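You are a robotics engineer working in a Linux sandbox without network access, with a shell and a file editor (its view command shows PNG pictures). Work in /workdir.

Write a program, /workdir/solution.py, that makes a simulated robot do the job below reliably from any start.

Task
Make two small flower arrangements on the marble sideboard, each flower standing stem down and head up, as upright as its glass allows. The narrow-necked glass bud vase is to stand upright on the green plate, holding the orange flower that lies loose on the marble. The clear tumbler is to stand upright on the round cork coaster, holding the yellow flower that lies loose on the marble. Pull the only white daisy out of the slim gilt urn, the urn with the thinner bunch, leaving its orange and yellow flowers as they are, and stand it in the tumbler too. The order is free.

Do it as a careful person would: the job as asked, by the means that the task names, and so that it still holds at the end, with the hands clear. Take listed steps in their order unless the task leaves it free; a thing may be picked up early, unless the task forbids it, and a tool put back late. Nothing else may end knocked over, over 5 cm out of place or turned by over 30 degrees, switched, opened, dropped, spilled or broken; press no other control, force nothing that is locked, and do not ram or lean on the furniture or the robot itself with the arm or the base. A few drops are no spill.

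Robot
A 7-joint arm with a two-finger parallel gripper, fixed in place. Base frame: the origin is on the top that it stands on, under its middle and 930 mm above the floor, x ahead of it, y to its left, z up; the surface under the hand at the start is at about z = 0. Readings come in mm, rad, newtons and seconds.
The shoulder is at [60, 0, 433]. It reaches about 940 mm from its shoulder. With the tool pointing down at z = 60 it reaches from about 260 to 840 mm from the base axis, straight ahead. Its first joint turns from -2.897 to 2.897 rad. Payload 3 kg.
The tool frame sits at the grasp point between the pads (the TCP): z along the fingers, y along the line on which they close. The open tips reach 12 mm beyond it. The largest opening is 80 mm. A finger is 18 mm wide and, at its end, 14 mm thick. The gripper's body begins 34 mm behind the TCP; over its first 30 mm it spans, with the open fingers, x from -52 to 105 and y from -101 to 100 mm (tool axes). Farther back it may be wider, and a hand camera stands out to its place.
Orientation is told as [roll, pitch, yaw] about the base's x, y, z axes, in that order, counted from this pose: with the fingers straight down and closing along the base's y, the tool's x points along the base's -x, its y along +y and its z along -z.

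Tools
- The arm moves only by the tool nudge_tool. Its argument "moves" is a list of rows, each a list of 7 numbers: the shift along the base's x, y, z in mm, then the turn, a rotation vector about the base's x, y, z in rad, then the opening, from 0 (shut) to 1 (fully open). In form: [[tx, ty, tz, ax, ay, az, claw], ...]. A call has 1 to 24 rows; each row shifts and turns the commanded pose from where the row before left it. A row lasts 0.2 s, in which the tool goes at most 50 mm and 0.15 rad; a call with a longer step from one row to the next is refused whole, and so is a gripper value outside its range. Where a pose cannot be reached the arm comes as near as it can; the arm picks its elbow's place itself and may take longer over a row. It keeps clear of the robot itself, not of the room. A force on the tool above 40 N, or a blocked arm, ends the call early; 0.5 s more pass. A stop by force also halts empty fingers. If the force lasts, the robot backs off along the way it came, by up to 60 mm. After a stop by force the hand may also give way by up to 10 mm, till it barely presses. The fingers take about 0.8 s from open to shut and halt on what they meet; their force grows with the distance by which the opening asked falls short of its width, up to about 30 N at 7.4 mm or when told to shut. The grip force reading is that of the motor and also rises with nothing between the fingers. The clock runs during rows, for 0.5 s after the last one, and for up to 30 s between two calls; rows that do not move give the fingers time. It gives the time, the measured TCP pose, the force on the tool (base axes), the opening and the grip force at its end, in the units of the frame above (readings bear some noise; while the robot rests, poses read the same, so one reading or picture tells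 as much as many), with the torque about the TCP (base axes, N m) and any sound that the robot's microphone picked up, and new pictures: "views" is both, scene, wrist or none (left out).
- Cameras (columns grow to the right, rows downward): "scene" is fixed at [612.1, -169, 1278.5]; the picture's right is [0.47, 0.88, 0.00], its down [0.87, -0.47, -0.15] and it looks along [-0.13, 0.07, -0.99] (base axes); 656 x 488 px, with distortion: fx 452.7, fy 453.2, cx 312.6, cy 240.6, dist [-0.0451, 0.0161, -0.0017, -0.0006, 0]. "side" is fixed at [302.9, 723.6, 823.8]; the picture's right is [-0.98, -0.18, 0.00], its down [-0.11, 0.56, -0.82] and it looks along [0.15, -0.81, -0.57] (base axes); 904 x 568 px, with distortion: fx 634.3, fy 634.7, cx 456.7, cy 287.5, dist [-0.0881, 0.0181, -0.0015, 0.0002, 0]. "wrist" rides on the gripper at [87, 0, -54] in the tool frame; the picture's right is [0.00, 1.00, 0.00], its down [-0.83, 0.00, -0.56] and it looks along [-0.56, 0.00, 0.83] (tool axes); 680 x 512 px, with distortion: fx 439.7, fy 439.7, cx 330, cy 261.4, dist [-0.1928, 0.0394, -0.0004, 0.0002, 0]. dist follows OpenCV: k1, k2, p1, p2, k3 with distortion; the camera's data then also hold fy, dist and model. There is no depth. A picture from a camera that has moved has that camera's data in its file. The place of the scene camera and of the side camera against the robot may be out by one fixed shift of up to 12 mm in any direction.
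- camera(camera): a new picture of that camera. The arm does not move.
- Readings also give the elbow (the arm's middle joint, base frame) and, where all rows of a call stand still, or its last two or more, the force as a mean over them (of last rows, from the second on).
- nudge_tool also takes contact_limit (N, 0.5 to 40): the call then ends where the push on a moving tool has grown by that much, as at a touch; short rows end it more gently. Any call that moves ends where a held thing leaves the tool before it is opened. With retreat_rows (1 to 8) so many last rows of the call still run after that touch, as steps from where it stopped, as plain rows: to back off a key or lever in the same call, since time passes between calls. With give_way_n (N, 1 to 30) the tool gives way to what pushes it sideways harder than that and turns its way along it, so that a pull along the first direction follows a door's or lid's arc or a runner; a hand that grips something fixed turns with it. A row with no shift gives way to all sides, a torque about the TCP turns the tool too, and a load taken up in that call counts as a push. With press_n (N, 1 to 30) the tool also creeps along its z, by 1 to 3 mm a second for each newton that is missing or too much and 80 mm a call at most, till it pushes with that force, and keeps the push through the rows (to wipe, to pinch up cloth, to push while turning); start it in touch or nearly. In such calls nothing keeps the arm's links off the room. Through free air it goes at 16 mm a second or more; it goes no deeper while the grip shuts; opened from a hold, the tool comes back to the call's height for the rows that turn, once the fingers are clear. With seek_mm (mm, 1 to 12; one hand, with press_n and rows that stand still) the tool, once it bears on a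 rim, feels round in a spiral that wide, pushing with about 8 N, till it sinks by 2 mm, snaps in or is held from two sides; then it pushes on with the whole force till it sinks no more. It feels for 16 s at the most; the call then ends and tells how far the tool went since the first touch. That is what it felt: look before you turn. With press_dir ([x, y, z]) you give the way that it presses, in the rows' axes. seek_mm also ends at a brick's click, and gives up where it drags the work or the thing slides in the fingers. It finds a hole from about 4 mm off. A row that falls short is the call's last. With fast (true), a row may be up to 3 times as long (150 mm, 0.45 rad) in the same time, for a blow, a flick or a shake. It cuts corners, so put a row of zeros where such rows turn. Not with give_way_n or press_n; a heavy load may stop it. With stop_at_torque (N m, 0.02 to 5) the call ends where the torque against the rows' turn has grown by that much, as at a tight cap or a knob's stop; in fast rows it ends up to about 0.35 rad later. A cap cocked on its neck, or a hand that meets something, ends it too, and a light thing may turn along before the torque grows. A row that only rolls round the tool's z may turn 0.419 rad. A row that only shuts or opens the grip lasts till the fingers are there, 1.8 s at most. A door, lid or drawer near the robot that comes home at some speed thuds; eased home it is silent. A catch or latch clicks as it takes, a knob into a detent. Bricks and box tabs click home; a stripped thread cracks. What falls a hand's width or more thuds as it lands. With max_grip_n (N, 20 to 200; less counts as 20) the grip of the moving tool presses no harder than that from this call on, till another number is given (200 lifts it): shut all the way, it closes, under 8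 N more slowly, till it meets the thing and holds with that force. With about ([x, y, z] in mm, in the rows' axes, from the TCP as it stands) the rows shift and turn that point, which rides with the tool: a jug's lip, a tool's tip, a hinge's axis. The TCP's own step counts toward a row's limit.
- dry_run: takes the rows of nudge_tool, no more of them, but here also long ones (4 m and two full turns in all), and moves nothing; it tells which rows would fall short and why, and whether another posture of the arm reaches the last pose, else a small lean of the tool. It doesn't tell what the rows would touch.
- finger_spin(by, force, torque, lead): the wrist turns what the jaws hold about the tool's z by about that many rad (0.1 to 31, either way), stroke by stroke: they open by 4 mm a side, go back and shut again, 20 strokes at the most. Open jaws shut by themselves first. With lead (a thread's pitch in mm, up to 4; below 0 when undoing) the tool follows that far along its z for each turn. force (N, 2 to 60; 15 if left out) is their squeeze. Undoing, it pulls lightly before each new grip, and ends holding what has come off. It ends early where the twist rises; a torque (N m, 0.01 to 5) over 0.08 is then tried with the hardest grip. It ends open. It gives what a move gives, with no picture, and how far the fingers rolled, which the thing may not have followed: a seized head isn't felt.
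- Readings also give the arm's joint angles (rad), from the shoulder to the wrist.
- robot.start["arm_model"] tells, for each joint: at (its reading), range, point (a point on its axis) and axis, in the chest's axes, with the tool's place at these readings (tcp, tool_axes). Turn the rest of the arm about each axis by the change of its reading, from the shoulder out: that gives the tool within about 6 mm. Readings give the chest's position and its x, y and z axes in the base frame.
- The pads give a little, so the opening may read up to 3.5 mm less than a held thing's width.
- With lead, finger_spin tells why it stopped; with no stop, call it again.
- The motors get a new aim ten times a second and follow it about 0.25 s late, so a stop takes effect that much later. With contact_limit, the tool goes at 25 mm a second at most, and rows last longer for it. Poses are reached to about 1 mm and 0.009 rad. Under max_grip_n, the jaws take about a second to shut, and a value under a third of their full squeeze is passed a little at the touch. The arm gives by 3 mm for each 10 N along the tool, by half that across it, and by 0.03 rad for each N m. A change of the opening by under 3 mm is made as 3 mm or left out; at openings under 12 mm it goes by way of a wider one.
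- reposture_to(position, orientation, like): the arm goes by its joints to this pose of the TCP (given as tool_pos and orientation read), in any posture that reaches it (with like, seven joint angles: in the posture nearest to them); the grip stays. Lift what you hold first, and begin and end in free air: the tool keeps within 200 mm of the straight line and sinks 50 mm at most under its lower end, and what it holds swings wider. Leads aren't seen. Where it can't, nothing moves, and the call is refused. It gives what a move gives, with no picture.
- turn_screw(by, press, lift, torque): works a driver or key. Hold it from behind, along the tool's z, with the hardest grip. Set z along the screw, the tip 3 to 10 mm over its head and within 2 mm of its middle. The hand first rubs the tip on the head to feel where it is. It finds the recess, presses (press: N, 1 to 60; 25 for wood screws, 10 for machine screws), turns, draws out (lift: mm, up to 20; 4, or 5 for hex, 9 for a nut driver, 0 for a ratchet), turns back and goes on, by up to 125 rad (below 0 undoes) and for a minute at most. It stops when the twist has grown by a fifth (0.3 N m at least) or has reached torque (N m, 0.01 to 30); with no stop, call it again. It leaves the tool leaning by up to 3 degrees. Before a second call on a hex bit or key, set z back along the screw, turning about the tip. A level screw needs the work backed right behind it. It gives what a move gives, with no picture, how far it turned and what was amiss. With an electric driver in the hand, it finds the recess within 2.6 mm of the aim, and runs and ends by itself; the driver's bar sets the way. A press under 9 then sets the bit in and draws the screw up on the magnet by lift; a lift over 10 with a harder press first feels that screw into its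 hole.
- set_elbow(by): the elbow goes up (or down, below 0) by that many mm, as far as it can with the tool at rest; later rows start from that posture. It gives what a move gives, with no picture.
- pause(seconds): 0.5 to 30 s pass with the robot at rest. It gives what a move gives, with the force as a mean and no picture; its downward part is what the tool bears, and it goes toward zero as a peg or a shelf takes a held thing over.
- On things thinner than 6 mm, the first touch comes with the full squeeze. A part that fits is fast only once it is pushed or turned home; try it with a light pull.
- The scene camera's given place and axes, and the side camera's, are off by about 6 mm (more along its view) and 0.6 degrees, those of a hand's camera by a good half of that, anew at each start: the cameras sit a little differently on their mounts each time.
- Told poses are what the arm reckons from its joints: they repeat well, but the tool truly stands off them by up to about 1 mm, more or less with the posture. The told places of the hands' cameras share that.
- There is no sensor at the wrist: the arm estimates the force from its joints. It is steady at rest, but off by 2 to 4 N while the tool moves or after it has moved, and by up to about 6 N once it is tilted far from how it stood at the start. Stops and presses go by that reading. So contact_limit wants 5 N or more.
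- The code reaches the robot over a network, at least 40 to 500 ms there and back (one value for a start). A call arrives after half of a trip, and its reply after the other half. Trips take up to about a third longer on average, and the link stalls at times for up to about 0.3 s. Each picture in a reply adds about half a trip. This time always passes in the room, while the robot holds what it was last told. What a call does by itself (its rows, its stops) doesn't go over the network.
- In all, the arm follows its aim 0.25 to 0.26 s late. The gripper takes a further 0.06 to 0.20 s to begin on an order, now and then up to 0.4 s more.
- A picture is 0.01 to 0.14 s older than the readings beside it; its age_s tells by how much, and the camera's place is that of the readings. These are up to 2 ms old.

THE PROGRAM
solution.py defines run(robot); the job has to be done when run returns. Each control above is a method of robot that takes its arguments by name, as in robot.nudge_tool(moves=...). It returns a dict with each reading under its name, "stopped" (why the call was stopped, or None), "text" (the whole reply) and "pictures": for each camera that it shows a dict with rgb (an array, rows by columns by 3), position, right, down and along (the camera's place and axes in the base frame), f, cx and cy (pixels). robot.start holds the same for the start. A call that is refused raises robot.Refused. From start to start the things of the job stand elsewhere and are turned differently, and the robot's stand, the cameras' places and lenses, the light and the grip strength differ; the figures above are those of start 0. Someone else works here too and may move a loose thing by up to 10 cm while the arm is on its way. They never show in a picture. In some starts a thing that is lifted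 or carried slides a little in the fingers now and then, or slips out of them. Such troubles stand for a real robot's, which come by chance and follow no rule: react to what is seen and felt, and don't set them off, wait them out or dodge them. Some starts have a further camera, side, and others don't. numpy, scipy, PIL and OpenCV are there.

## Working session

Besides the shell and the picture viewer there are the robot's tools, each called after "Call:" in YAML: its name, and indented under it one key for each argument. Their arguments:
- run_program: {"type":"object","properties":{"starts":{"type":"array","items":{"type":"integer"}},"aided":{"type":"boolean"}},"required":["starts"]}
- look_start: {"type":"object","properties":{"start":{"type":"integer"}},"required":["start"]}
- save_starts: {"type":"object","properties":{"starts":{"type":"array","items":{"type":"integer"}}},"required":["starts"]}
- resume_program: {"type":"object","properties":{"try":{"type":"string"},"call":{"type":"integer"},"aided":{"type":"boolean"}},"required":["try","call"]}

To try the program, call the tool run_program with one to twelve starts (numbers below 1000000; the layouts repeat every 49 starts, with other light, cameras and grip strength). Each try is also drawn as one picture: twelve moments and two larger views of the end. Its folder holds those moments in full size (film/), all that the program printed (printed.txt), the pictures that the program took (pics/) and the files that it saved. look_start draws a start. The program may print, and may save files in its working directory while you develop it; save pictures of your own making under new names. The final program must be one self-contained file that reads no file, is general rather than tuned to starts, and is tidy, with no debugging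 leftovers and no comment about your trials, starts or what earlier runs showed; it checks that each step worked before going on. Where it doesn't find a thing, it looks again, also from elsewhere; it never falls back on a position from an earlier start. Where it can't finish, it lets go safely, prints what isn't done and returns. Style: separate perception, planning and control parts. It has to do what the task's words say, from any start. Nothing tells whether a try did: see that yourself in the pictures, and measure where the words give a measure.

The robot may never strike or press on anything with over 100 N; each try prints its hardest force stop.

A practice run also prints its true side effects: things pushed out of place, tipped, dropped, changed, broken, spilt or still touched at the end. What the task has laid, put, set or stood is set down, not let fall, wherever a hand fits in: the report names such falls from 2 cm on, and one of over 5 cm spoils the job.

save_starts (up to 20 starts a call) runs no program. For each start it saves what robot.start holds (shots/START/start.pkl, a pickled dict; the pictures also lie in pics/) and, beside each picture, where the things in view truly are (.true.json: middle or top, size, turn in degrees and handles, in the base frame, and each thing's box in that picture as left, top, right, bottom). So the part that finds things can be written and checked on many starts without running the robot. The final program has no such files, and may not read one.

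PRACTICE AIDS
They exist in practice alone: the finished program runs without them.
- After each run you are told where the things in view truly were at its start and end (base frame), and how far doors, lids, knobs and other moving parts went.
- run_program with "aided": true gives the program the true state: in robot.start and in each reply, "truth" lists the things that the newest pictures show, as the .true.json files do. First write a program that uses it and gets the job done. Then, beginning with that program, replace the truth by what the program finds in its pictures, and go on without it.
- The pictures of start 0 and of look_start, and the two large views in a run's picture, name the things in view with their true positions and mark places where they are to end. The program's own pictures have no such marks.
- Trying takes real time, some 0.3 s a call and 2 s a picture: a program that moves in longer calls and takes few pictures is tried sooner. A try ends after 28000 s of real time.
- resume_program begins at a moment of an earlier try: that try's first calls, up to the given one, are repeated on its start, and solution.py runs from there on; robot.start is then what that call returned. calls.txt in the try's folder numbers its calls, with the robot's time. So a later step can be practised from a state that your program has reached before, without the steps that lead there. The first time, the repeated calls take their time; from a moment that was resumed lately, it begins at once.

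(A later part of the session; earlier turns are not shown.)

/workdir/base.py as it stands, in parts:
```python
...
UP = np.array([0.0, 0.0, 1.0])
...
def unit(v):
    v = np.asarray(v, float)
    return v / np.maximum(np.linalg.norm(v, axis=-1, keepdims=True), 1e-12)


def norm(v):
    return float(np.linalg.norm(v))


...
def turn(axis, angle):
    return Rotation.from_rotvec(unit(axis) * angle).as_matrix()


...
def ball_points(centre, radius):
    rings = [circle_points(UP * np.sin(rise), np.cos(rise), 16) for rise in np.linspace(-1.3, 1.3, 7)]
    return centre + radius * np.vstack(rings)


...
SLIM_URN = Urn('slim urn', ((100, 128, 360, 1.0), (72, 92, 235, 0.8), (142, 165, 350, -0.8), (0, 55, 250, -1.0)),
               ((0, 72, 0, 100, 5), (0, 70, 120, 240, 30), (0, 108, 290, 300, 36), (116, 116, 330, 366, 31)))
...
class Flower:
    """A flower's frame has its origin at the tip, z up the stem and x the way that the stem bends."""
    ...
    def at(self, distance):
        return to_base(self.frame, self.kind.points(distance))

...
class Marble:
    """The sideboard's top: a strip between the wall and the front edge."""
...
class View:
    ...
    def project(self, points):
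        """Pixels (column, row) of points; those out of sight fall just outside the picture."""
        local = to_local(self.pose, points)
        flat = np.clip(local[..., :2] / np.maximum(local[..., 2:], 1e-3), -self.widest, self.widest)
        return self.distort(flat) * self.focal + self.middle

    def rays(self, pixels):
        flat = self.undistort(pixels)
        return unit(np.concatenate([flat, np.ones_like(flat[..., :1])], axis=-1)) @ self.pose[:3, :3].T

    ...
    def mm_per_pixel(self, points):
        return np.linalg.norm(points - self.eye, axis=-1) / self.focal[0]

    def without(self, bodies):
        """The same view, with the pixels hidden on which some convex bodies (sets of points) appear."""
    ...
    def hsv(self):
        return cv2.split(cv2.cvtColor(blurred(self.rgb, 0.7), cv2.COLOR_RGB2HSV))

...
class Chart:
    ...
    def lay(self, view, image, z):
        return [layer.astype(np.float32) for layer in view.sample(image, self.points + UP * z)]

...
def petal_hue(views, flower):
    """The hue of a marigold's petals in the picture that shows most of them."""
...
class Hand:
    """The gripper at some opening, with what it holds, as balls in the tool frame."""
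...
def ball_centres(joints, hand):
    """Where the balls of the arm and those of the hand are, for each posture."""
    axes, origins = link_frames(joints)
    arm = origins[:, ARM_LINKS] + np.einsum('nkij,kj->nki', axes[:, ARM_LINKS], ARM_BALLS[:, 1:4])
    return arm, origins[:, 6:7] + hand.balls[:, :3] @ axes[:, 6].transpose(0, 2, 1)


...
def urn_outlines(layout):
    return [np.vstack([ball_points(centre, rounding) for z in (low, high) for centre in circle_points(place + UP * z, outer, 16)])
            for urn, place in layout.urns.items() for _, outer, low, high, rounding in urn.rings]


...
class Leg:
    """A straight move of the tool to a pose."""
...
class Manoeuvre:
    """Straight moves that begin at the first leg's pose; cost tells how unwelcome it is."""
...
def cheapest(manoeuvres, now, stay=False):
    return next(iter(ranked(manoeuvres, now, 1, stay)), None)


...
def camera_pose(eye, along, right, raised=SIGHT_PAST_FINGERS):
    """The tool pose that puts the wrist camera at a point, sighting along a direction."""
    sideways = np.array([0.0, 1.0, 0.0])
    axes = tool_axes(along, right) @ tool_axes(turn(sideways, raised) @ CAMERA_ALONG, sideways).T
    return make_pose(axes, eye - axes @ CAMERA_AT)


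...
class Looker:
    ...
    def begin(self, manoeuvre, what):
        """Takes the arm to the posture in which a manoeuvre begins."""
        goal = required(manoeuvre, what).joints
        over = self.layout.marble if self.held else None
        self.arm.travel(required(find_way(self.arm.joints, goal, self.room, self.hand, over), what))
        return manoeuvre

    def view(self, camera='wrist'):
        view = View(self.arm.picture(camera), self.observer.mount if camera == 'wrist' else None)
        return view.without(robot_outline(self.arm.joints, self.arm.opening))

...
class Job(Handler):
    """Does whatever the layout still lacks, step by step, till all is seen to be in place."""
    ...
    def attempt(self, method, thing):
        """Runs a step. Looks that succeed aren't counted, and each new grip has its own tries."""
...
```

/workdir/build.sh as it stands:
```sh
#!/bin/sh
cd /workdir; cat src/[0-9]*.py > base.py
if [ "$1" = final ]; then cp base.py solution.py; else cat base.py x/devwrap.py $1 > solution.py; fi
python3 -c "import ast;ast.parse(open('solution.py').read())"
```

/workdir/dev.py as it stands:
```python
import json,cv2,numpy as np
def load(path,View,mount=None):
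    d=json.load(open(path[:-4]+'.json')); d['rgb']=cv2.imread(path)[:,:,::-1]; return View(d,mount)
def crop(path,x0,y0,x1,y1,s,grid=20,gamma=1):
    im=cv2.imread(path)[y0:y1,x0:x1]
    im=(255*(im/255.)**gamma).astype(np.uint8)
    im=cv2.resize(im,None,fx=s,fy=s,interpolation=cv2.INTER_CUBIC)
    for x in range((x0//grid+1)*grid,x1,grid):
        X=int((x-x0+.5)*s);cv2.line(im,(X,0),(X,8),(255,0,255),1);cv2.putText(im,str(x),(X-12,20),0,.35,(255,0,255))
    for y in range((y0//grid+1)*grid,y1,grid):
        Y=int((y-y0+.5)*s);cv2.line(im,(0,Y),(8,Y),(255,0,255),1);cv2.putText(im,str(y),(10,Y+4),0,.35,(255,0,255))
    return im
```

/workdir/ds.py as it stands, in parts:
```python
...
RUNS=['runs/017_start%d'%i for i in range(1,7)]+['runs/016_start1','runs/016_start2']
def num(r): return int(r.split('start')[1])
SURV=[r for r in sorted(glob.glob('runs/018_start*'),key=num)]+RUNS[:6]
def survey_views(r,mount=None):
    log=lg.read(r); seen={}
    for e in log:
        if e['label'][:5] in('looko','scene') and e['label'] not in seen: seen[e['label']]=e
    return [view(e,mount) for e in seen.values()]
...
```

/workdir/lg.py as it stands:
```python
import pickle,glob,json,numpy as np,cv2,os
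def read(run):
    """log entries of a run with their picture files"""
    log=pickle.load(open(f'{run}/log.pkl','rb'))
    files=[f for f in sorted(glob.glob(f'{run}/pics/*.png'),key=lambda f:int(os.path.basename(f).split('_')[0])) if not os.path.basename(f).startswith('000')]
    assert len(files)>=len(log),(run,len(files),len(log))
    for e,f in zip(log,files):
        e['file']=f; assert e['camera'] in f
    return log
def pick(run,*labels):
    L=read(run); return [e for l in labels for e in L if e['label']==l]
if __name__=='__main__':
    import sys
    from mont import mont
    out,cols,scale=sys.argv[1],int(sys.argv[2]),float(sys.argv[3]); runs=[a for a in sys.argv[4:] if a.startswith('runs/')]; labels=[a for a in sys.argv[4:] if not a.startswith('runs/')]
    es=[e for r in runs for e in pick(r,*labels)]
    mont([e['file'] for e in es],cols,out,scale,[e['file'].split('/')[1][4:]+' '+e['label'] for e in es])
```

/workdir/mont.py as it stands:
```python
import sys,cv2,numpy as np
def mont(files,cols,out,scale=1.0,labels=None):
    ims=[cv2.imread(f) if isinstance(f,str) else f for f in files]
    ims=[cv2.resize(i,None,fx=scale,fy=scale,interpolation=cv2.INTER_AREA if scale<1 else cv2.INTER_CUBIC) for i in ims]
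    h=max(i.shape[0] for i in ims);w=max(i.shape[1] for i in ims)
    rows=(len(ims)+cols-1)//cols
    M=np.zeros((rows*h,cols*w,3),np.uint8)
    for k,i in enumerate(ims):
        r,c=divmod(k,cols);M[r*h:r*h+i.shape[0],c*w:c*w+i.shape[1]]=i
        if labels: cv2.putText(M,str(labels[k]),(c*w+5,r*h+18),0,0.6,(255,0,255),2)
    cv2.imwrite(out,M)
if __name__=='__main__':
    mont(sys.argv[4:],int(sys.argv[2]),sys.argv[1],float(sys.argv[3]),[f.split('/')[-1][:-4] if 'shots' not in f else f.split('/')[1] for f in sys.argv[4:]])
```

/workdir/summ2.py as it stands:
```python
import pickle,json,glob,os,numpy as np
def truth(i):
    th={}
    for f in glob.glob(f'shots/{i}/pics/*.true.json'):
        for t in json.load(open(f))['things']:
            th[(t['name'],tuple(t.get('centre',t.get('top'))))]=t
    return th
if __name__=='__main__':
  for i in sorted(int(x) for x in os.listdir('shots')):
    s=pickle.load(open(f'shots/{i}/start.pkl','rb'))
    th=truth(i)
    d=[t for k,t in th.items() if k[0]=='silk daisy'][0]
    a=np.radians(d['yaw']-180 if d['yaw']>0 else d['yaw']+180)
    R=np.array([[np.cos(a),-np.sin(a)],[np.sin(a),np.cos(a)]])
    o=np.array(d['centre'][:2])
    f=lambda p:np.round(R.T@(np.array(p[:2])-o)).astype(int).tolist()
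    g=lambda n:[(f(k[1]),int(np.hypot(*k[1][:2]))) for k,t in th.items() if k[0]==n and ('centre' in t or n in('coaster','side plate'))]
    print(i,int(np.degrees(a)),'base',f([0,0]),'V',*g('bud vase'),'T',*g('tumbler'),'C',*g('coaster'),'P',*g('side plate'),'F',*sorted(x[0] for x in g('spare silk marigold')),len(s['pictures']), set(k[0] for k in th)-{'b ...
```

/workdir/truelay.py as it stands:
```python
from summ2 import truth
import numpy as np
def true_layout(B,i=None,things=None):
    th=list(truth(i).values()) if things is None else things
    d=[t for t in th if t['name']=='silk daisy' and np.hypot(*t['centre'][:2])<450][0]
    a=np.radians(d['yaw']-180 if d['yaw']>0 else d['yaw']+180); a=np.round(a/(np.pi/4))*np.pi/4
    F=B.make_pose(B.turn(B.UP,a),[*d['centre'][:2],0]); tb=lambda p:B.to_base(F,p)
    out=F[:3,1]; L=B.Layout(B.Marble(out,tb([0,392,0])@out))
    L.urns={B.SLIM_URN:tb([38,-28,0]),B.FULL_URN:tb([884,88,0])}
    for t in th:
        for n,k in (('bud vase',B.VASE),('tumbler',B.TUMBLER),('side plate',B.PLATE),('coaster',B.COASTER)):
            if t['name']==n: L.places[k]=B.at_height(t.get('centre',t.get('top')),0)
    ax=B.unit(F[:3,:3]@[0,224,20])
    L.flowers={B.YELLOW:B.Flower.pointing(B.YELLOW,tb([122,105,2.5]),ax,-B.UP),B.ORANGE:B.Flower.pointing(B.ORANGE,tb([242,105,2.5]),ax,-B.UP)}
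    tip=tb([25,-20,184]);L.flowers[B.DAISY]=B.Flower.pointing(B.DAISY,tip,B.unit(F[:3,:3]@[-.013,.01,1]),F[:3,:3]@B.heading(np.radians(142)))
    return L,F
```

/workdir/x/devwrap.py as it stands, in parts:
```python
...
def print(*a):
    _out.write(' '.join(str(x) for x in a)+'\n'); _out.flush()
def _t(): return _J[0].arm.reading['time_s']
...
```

View /workdir/v/a.png

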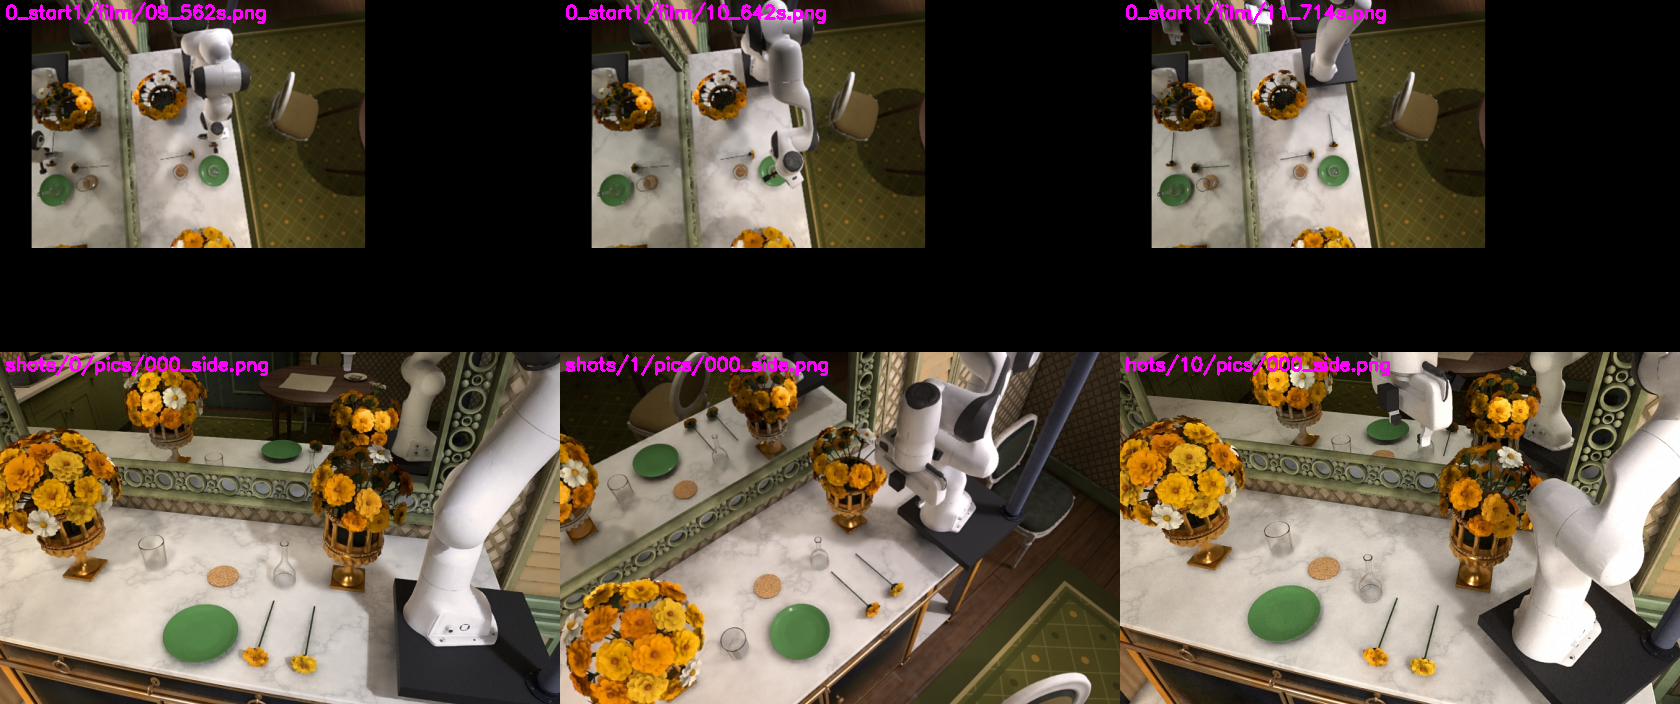

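```bash
cd /workdir && tail -22 runs/020_start1/calls.txt | cut -c1-260; cat > x/wall.py <<'E'

def run(robot):
    _J[0]=j=Job(robot)
    try:
        j.attempt(j.search,None)
        m=j.layout.marble; urn=j.layout.urns[SLIM_URN]
        print(m.outward,m.back,urn)
        for along,tx in ((150,-250),(420,-250),(300,450),(450,1100),(650,1100)):
            eye=m.along*along+m.outward*(m.front-20)+UP*720
            target=m.along*(urn@m.along+tx)+m.outward*(m.back+80)+UP*850
            d=unit(target-eye)
            opts=[Manoeuvre([Leg(camera_pose(eye,d,turn(d,r)@unit(np.cross(d,UP)),0.1),j.room,j.hand)],abs(r)) for r in (0,.5,-.5,1.5,-1.5)]
            try:
                j.begin(cheapest(opts,j.arm.joints),'wall'); j.view()
            except Setback as s: print(s)
    except Exception: print(traceback.format_exc())
    finally: print('END t',_t()); pickle.dump(_log,open('log.pkl','wb'))
E
./build.sh x/wall.py
```

```text
395 682.1 s nudge_tool
396 683.6 s reposture_to
397 684.9 s reposture_to
398 686.4 s reposture_to
399 688.0 s reposture_to
400 689.4 s reposture_to
401 690.2 s nudge_tool
402 692.2 s reposture_to
403 693.0 s nudge_tool
404 695.8 s reposture_to
405 697.3 s reposture_to
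406 698.9 s reposture_to
407 700.2 s reposture_to
408 701.8 s reposture_to
409 703.5 s reposture_to
410 704.2 s nudge_tool
411 706.5 s reposture_to
412 708.7 s reposture_to
413 710.0 s reposture_to
414 711.1 s reposture_to
415 712.7 s nudge_tool
416 713.6 s reposture_to
```

Call:
run_program:
  starts: [0]
  aided: true

```text
start 0: the program ran to its end; ended at 58 s after 32 calls; force stops 0; side effects: none; picture: runs/021_start0/film.png
truly, at the start (base frame, mm): spare silk marigold middle [480.0, 34.0, 13.0], turned 180.0 degrees; bud vase top [465.0, -167.0, 12.0], turned -162.0 degrees; bud vase middle [465.0, -167.0, 75.0], turned -162.0 degrees; side plate top [643.0, 84.0, 6.0], turned -171.0 degrees; tumbler middle [896.0, -172.0, 46.0], turned -65.0 degrees; coaster top [660.0, -156.0, 6.0], turned -75.0 degrees; silk daisy middle [238.0, -185.0, 319.0], turned -180.0 degrees; tumbler top [896.0, -172.0, 12.0], turned -65.0 degrees; spare silk marigold middle [360.0, 34.0, 13.0], turned 180.0 degrees; silk marigold middle [277.0, -307.0, 288.0], turned 180.0 degrees; silk marigold middle [331.0, -282.0, 285.0], turned 180.0 degrees; silk marigold middle [353.0, -243.0, 282.0], turned -180.0 degrees; silk marigold middle [218.0, -284.0, 283.0], turned -180.0 degrees; silk marigold middle [343.0, -176.0, 288.0], turned 180.0 degrees; silk marigold middle [192.0, -252.0, 281.0], turned 180.0 degrees; silk marigold middle [320.0, -301.0, 250.0], turned 180.0 degrees
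truly, at the end (base frame, mm): spare silk marigold middle [480.0, 34.0, 13.0], turned 180.0 degrees; bud vase top [465.0, -167.0, 12.0], turned -162.0 degrees; bud vase middle [465.0, -167.0, 75.0], turned -162.0 degrees; side plate top [643.0, 84.0, 6.0], turned -171.0 degrees; tumbler middle [896.0, -172.0, 46.0], turned -65.0 degrees; coaster top [660.0, -156.0, 6.0], turned -75.0 degrees; silk daisy middle [238.0, -185.0, 319.0], turned -180.0 degrees; tumbler top [896.0, -172.0, 12.0], turned -65.0 degrees; spare silk marigold middle [360.0, 34.0, 13.0], turned 180.0 degrees; silk marigold middle [1038.0, -59.0, 307.0], turned -180.0 degrees
```

```bash
cd /workdir && tail -12 runs/021_start0/dev.txt | cut -c1-200; python3 - <<'E'
import lg
from mont import mont
L=lg.read('runs/021_start0')[4:]
mont([e['file'] for e in L],3,'v/a.png',0.85,[e['label'] for e in L])
E
```

```text
      match yellow flower tumbler 4 0.24 0.00 tilt 36.9 tip [ 23.2 -20.5   0. ] 
      match orange flower bud vase 4 0.18 0.00 tilt 11.6 tip [ 19.3 -14.2   0. ] 
      match orange flower None 4 0.76 0.57 tilt 84.8 tip [361.5 -81.9   2.5] true tilt 85 off [ 1.2 -1.9 -0.2]
      match yellow flower None 4 0.74 0.68 tilt 84.8 tip [481.2 -81.8   2.5] true tilt 85 off [ 1.6 -1.8 -0.2]
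[-0.  1.  0.] -495.0 [ 272.4 -222.5    0. ]
      begin wall cost 2.2 posture off 0.43
   [4 ] t 38 open 79.9
   [5 ] t 44 open 79.9
   [6 ] t 51 open 79.9
   [7 ] t 54 open 79.9
   [8 ] t 58 open 79.9
END t 57.8
```

View /workdir/v/a.png

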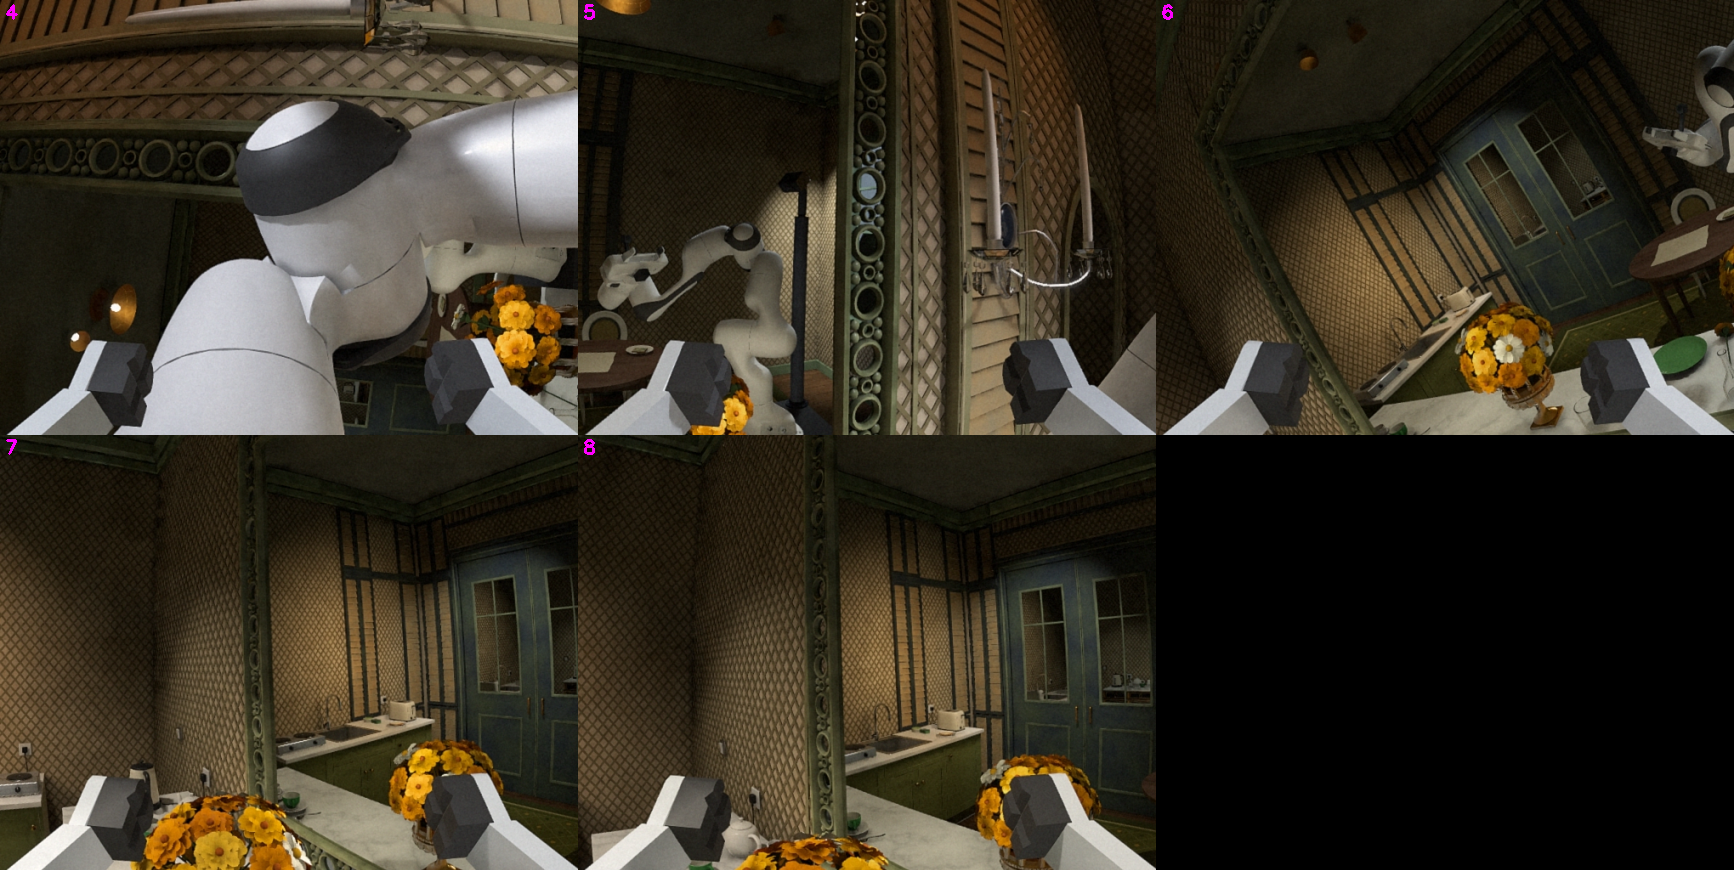

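```bash
cd /workdir && cat > t.py <<'E'
from ds import *
L=lg.read('runs/021_start0')
v4,v5=view(L[4]),view(L[5])
def tri(a,b):
    A=np.zeros((3,3));c=np.zeros(3);R=[]
    for v,p in ((v4,a),(v5,b)):
        r=v.rays(np.array(p)/0.85); P=np.eye(3)-np.outer(r,r); A+=P;c+=P@v.eye;R.append((P,v.eye))
    x=np.linalg.solve(A,c); return x,[round(B.norm(P@(x-e)),1) for P,e in R]
print(tri((125,20),(987-578,68))); print(tri((370,8),(995-578,250))); print(tri((425,38),(968-578,292)))
for name,p in dict(far_tip=(1079,103),far_cup=(1087,255),far_drop=(1112,280),plate=(1007,225),frame_edge=(895,250),low=(1050,288)).items():
    r=v5.rays(np.array([p[0]-578,p[1]])/0.85)
    print(name,[ (v5.eye+r*(y-v5.eye[1])/r[1]).round() for y in (-495,-400,-330)])
L=lg.read('runs/020_start1'); e=L[102]; o,f=e['marble']; m=B.Marble(o,f); urn=e['urns']['slim urn']
arm,tool=B.ball_centres(e['joints'],B.Hand())
print(np.column_stack([(arm[0]-urn)@m.along,arm[0]@o-m.back,arm[0][:,2]])[8:].round())
E
python3 t.py
```

```text
(array([-199.5, -260.1, 1101.9]), [2.6, 2.6])
(array([-198. , -260.2,  723.6]), [2.3, 2.3])
(array([-204.4, -333.4,  637.5]), [1.3, 1.3])
far_tip [array([-1243.,  -495.,  1391.]), array([-1008.,  -400.,  1296.]), array([-835., -330., 1226.])]
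far_cup [array([-1210.,  -495.,   706.]), array([-980., -400.,  708.]), array([-810., -330.,  709.])]
far_drop [array([-1520.,  -495.,   580.]), array([-1246.,  -400.,   600.]), array([-1044.,  -330.,   615.])]
plate [array([-596., -495.,  807.]), array([-452., -400.,  795.]), array([-347., -330.,  786.])]
frame_edge [array([-139., -495.,  728.]), array([ -60., -400.,  727.]), array([  -2., -330.,  726.])]
low [array([-869., -495.,  592.]), array([-687., -400.,  610.]), array([-553., -330.,  623.])]
[[-313.  544.  748.]
 [-351.  494.  725.]
 [-397.  446.  694.]
 [-417.  437.  650.]
 [-434.  400.  615.]
 [-450.  357.  580.]
 [-468.  330.  543.]
 [-486.  319.  503.]
 [-508.  318.  453.]
 [-511.  362.  445.]
 [-513.  401.  439.]
 [-537.  388.  401.]
 [-574.  381.  368.]
 [-524.  381.  352.]]
```

```bash
cd /workdir && grep -n -A12 "^pick_flower yellow" runs/020_start1/dev.txt | sed -n 14,48p | cut -c1-210; python3 - <<'E'
from ds import *
L=lg.read('runs/020_start1')
print([(k,e['label']) for k,e in enumerate(L) if 'pick_flower' in e['label']])
E
```

```text
--
96:pick_flower yellow flower t 213 cpu 14 mount [-2.9 -0.   4.6 -0.3  0.2 -0.3]
97-   [33 look<study] t 215 open 32.5
98-      match yellow flower None 1 0.89 0.62 tilt 84.8 tip [ 599.2 -360.9    2.5] true tilt 85 off [ 1.  -0.  -0.2]
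99-      begin a place to look from cost 2.7 posture off 0.01
100-   [34 look<study] t 222 open 32.5
101-      match yellow flower None 2 0.89 0.75 tilt 84.8 tip [ 599.2 -360.7    2.5] true tilt 85 off [ 0.9  0.2 -0.2]
102-      begin take the yellow flower cost 5.3 posture off 0.07
103-   [35 pick_flower] t 230 open 32.5
104-      shows_flower True
105-      match yellow flower None 3 0.83 0.83 tilt 84.8 tip [ 599.1 -361.2    2.5] true tilt 85 off [ 0.9 -0.3 -0.2]
106-Setback: a move ended early (stopped in row 15: the force on the tool changed by as much as was asked; the commanded pose now lies on the row's line, as far along as the tool got).
107:pick_flower yellow flower t 238 cpu 16 mount [-2.9 -0.   4.6 -0.3  0.2 -0.3]
108-   [36 look<study] t 247 open 32.5
109-      match yellow flower None 1 0.92 0.63 tilt 84.8 tip [ 599.4 -360.9    2.5] true tilt 85 off [ 1.2 -0.  -0.2]
110-      begin take the yellow flower cost 5.2 posture off 0.04
111-   [37 pick_flower] t 255 open 32.5
112-      shows_flower True
113-      match yellow flower None 2 0.76 0.78 tilt 84.8 tip [ 599.3 -361.     2.5] true tilt 85 off [ 0.9 -0.1 -0.2]
114-Setback: a move ended early (stopped in row 16: the force on the tool changed by as much as was asked; the commanded pose now lies on the row's line, as far along as the tool got).
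115:pick_flower yellow flower t 263 cpu 17 mount [-2.9 -0.   4.6 -0.3  0.2 -0.3]
116-   [38 look<study] t 269 open 32.5
117-      match yellow flower None 1 0.92 0.66 tilt 84.8 tip [ 599.3 -360.6    2.5] true tilt 85 off [ 1.1  0.3 -0.2]
118-      begin a place to look from cost 2.5 posture off 0.01
119-   [39 look<study] t 275 open 32.5
120-      match yellow flower None 2 0.89 0.78 tilt 84.8 tip [ 599.2 -360.7    2.5] true tilt 85 off [ 0.8  0.2 -0.2]
121-      begin take the yellow flower cost 5.1 posture off 0.04
122-   [40 pick_flower] t 281 open 32.5
123-      shows_flower True
124-      match yellow flower None 3 0.81 0.83 tilt 84.8 tip [ 599.1 -361.4    2.5] true tilt 85 off [ 0.8 -0.5 -0.2]
125-Setback: a move ended early (stopped in row 16: the force on the tool changed by as much as was asked; the commanded pose now lies on the row's line, as far along as the tool got).
126:pick_flower yellow flower t 289 cpu 19 mount [-2.9 -0.   4.6 -0.3  0.2 -0.3]
127-   [41 look<study] t 296 open 32.5
128-      match yellow flower None 1 0.92 0.63 tilt 84.8 tip [ 599.3 -360.7    2.5] true tilt 85 off [ 1.1  0.2 -0.2]
129-      begin take the yellow flower cost 5.1 posture off 0.05
[(21, '21 pick_flower'), (22, '22 pick_flower'), (35, '35 pick_flower'), (37, '37 pick_flower'), (40, '40 pick_flower'), (42, '42 pick_flower'), (45, '45 pick_flower'), (48, '48 pick_flower'), (51, '51 pick_flower'), (54, '54 pick_flower'), (57, '57 pick_flower'), (61, '61 pick_flower'), (62, '62 pick_flower'), (76, '76 pick_flower'), (77, '77 pick_flower'), (91, '91 pick_flower'), (92, '92 pick_flower')]
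```

```bash
cd /workdir && cat > t.py <<'E'
from ds import *
from mont import mont
L=lg.read('runs/020_start1')
for k in (21,22,35,37):
    e=L[k]; f=B.Flower(B.YELLOW,e['flowers'].get('yellow flower',np.eye(4)))
    print(k,e['pose'][:3,3],e['pose'][:3,:3].T.round(2).tolist(),e['joints'].round(2).tolist(),f.at(172))
mont([L[k]['file'] for k in (21,35,33)],3,'v/a.png',0.7)
E
python3 t.py
```

```text
21 [360.3  34.9  90.5] [[0.0, 1.0, 0.09], [1.0, -0.0, 0.0], [0.0, 0.09, -1.0]] [-0.11, 0.48, 0.41, 2.65, 1.75, -0.1, 0.07] [360.7  41.2  18. ]
22 [361.2  41.   21. ] [[0.0, 1.0, 0.08], [1.0, -0.0, 0.0], [0.0, 0.08, -1.0]] [0.31, 0.7, 0.01, 2.46, 2.16, 0.09, -0.27] [  0.   0. 172.]
35 [ 562.8 -171.9   82.6] [[0.09, 0.97, -0.22], [0.92, 0.01, 0.4], [0.39, -0.24, -0.89]] [0.32, 0.83, -0.47, 2.04, 2.41, 0.1, -0.72] [ 591.3 -189.6   18. ]
37 [ 563.1 -171.8   82.7] [[0.09, 0.97, -0.23], [0.91, 0.01, 0.4], [0.39, -0.25, -0.89]] [0.39, 0.85, -0.52, 2.06, 2.36, 0.13, -0.62] [ 591.6 -189.8   18. ]
```

View /workdir/v/a.png

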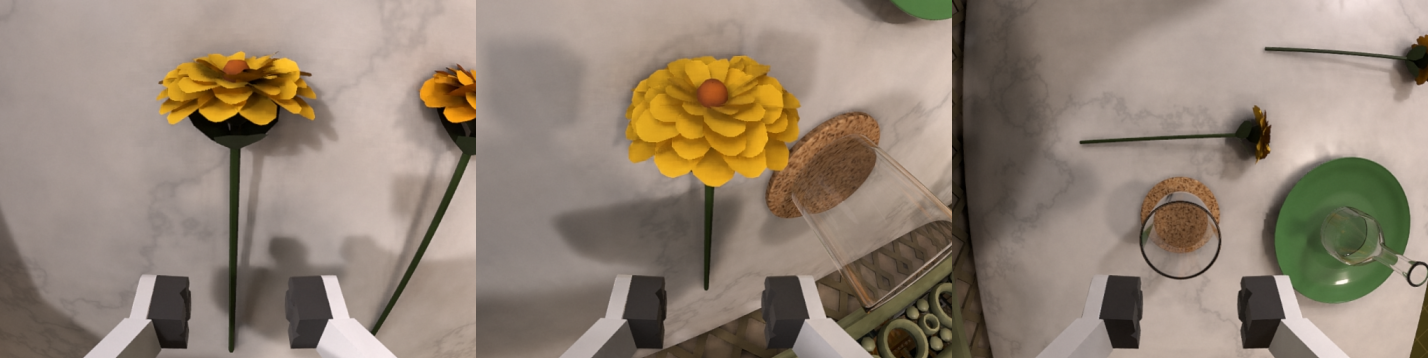

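```bash
cd /workdir && cat > t.py <<'E'
from ds import *
for r in RUNS[:6]+['runs/020_start1']:
    L=lg.read(r); lay=true_layout(B,num(r))
    out=[]
    far=survey_views(r) if '020' not in r else [view(e) for e in L[:4]]
    out.append('far %.1f %.1f'%tuple(B.petal_hue(far,lay.flowers[k]) for k in (B.YELLOW,B.ORANGE)))
    for e in L:
        if e['label'] in ('yellow flower look','yellow flower approach','orange flower look','orange flower approach','19 look<study','20 look<study','21 pick_flower'):
            v=view(e); out.append(e['label'][:1]+e['label'][-4:]+' %.1f %.1f'%tuple(B.petal_hue([v],lay.flowers[k]) for k in (B.YELLOW,B.ORANGE)))
    print(r[5:],' | '.join(out))
E
python3 t.py
```

```text
Traceback (most recent call last):
  File "/workdir/t.py", line 6, in <module>
    out.append('far %.1f %.1f'%tuple(B.petal_hue(far,lay.flowers[k]) for k in (B.YELLOW,B.ORANGE)))
                               ~~~~~^^^^^^^^^^^^^^^^^^^^^^^^^^^^^^^^^^^^^^^^^^^^^^^^^^^^^^^^^^^^^^
  File "/workdir/t.py", line 6, in <genexpr>
    out.append('far %.1f %.1f'%tuple(B.petal_hue(far,lay.flowers[k]) for k in (B.YELLOW,B.ORANGE)))
                                                     ^^^^^^^^^^^
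AttributeError: 'tuple' object has no attribute 'flowers'
```

```bash
cd /workdir && cat truelay.py; sed -i 's/lay=true_layout(B,num(r))/lay=true_layout(B,num(r))[0]/' t.py; python3 t.py
```

```text
from summ2 import truth
import numpy as np
def true_layout(B,i=None,things=None):
    th=list(truth(i).values()) if things is None else things
    d=[t for t in th if t['name']=='silk daisy' and np.hypot(*t['centre'][:2])<450][0]
    a=np.radians(d['yaw']-180 if d['yaw']>0 else d['yaw']+180); a=np.round(a/(np.pi/4))*np.pi/4
    F=B.make_pose(B.turn(B.UP,a),[*d['centre'][:2],0]); tb=lambda p:B.to_base(F,p)
    out=F[:3,1]; L=B.Layout(B.Marble(out,tb([0,392,0])@out))
    L.urns={B.SLIM_URN:tb([38,-28,0]),B.FULL_URN:tb([884,88,0])}
    for t in th:
        for n,k in (('bud vase',B.VASE),('tumbler',B.TUMBLER),('side plate',B.PLATE),('coaster',B.COASTER)):
            if t['name']==n: L.places[k]=B.at_height(t.get('centre',t.get('top')),0)
    ax=B.unit(F[:3,:3]@[0,224,20])
    L.flowers={B.YELLOW:B.Flower.pointing(B.YELLOW,tb([122,105,2.5]),ax,-B.UP),B.ORANGE:B.Flower.pointing(B.ORANGE,tb([242,105,2.5]),ax,-B.UP)}
    tip=tb([25,-20,184]);L.flowers[B.DAISY]=B.Flower.pointing(B.DAISY,tip,B.unit(F[:3,:3]@[-.013,.01,1]),F[:3,:3]@B.heading(np.radians(142)))
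    return L,F
017_start1 far 41.6 36.2 | ylook 39.0 29.9 | yoach 42.3 36.7 | olook 0.0 31.4 | ooach 0.0 36.8
017_start2 far 41.0 35.8 | ylook 40.1 34.3 | yoach 41.4 37.7 | olook 0.0 32.1 | ooach 0.0 36.2
017_start3 far 41.7 36.3 | ylook 41.1 32.5 | yoach 41.1 33.5
017_start4 far 42.5 36.5 | ylook 41.0 34.2 | yoach 41.7 35.8 | olook 0.0 31.6 | ooach 0.0 36.6
017_start5 far 41.9 36.5 | ylook 40.5 29.7 | yoach 42.5 36.9 | olook 0.0 31.6 | ooach 0.0 37.3
017_start6 far 42.2 35.9 | ylook 40.0 30.9 | yoach 42.1 38.0 | olook 0.0 31.3 | ooach 0.0 37.3
020_start1 far 41.5 36.4 | 1tudy 38.9 31.0 | 2tudy 41.5 37.3 | 2ower 42.2 36.7
```

```bash
cd /workdir && cat > t2.py <<'E'
from ds import *
def hue(view,flower,f):
    spot = np.zeros(view.open.shape, np.uint8)
    cv2.fillConvexPoly(spot, cv2.convexHull(view.project(B.ball_points(flower.head, B.HEAD_RADIUS)).astype(np.int32)), 1)
    p = spot * view.open * view.petal > 0.9
    if p.sum()*view.mm_per_pixel(flower.head)**2<300: return None
    return f(view.hsv[0][p],view.hsv[2][p])
F={'med':lambda h,v:np.median(h),'p80':lambda h,v:np.percentile(h,80),'p90':lambda h,v:np.percentile(h,90),'bright':lambda h,v:np.median(h[v>np.percentile(v,70)])}
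res={(n,k,c):[] for n in F for k in 'yo' for c in ('wrist','scene')}
for r in SURV+['runs/020_start1']:
    L=lg.read(r); lay=true_layout(B,num(r))[0]
    es=[e for e in L if e['label'] in ('lookout0','lookout1','lookout2','scene0')][:4]+[e for e in L if e['label'] in ('yellow flower look','yellow flower approach','orange flower look','orange flower approach','19 look<study','20 look<study','21 pick_flower')]
    for e in es:
        v=view(e).without(B.urn_outlines(lay))
        for k,K in (('y',B.YELLOW),('o',B.ORANGE)):
            if k=='y' and 'orange' in e['label']: continue
            for n,f in F.items():
                h=hue(v,lay.flowers[K],f)
                if h is not None: res[n,k,e['camera']].append(h)
for key,x in res.items(): print(key,len(x),np.percentile(x,[0,5,50,95,100]))
E
python3 t2.py
```

```text
('med', 'y', 'wrist') 61 [38.9 39.2 41.5 42.5 43.1]
('med', 'y', 'scene') 7 [39.6 39.7 41.7 42.4 42.5]
('med', 'o', 'wrist') 63 [29.7 30.9 35.7 37.3 38. ]
('med', 'o', 'scene') 9 [32.2 33.1 35.1 36.6 36.6]
('p80', 'y', 'wrist') 61 [41.1 41.4 42.8 45.  45.4]
('p80', 'y', 'scene') 7 [41.6 41.6 42.6 43.6 43.7]
('p80', 'o', 'wrist') 63 [33.4 34.7 37.1 40.2 41.5]
('p80', 'o', 'scene') 9 [33.1 34.  36.5 37.5 37.6]
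('p90', 'y', 'wrist') 61 [41.5 42.  43.3 45.6 46.1]
('p90', 'y', 'scene') 7 [42.1 42.2 43.3 44.5 44.8]
('p90', 'o', 'wrist') 63 [34.1 35.6 37.5 40.8 44.7]
('p90', 'o', 'scene') 9 [33.6 34.5 36.9 38.  38.1]
('bright', 'y', 'wrist') 61 [38.9 40.  42.9 45.2 45.7]
('bright', 'y', 'scene') 7 [41.  41.3 42.7 44.  44.2]
('bright', 'o', 'wrist') 63 [31.1 34.4 37.  40.6 42.9]
('bright', 'o', 'scene') 9 [32.4 33.6 36.6 37.5 37.7]
```

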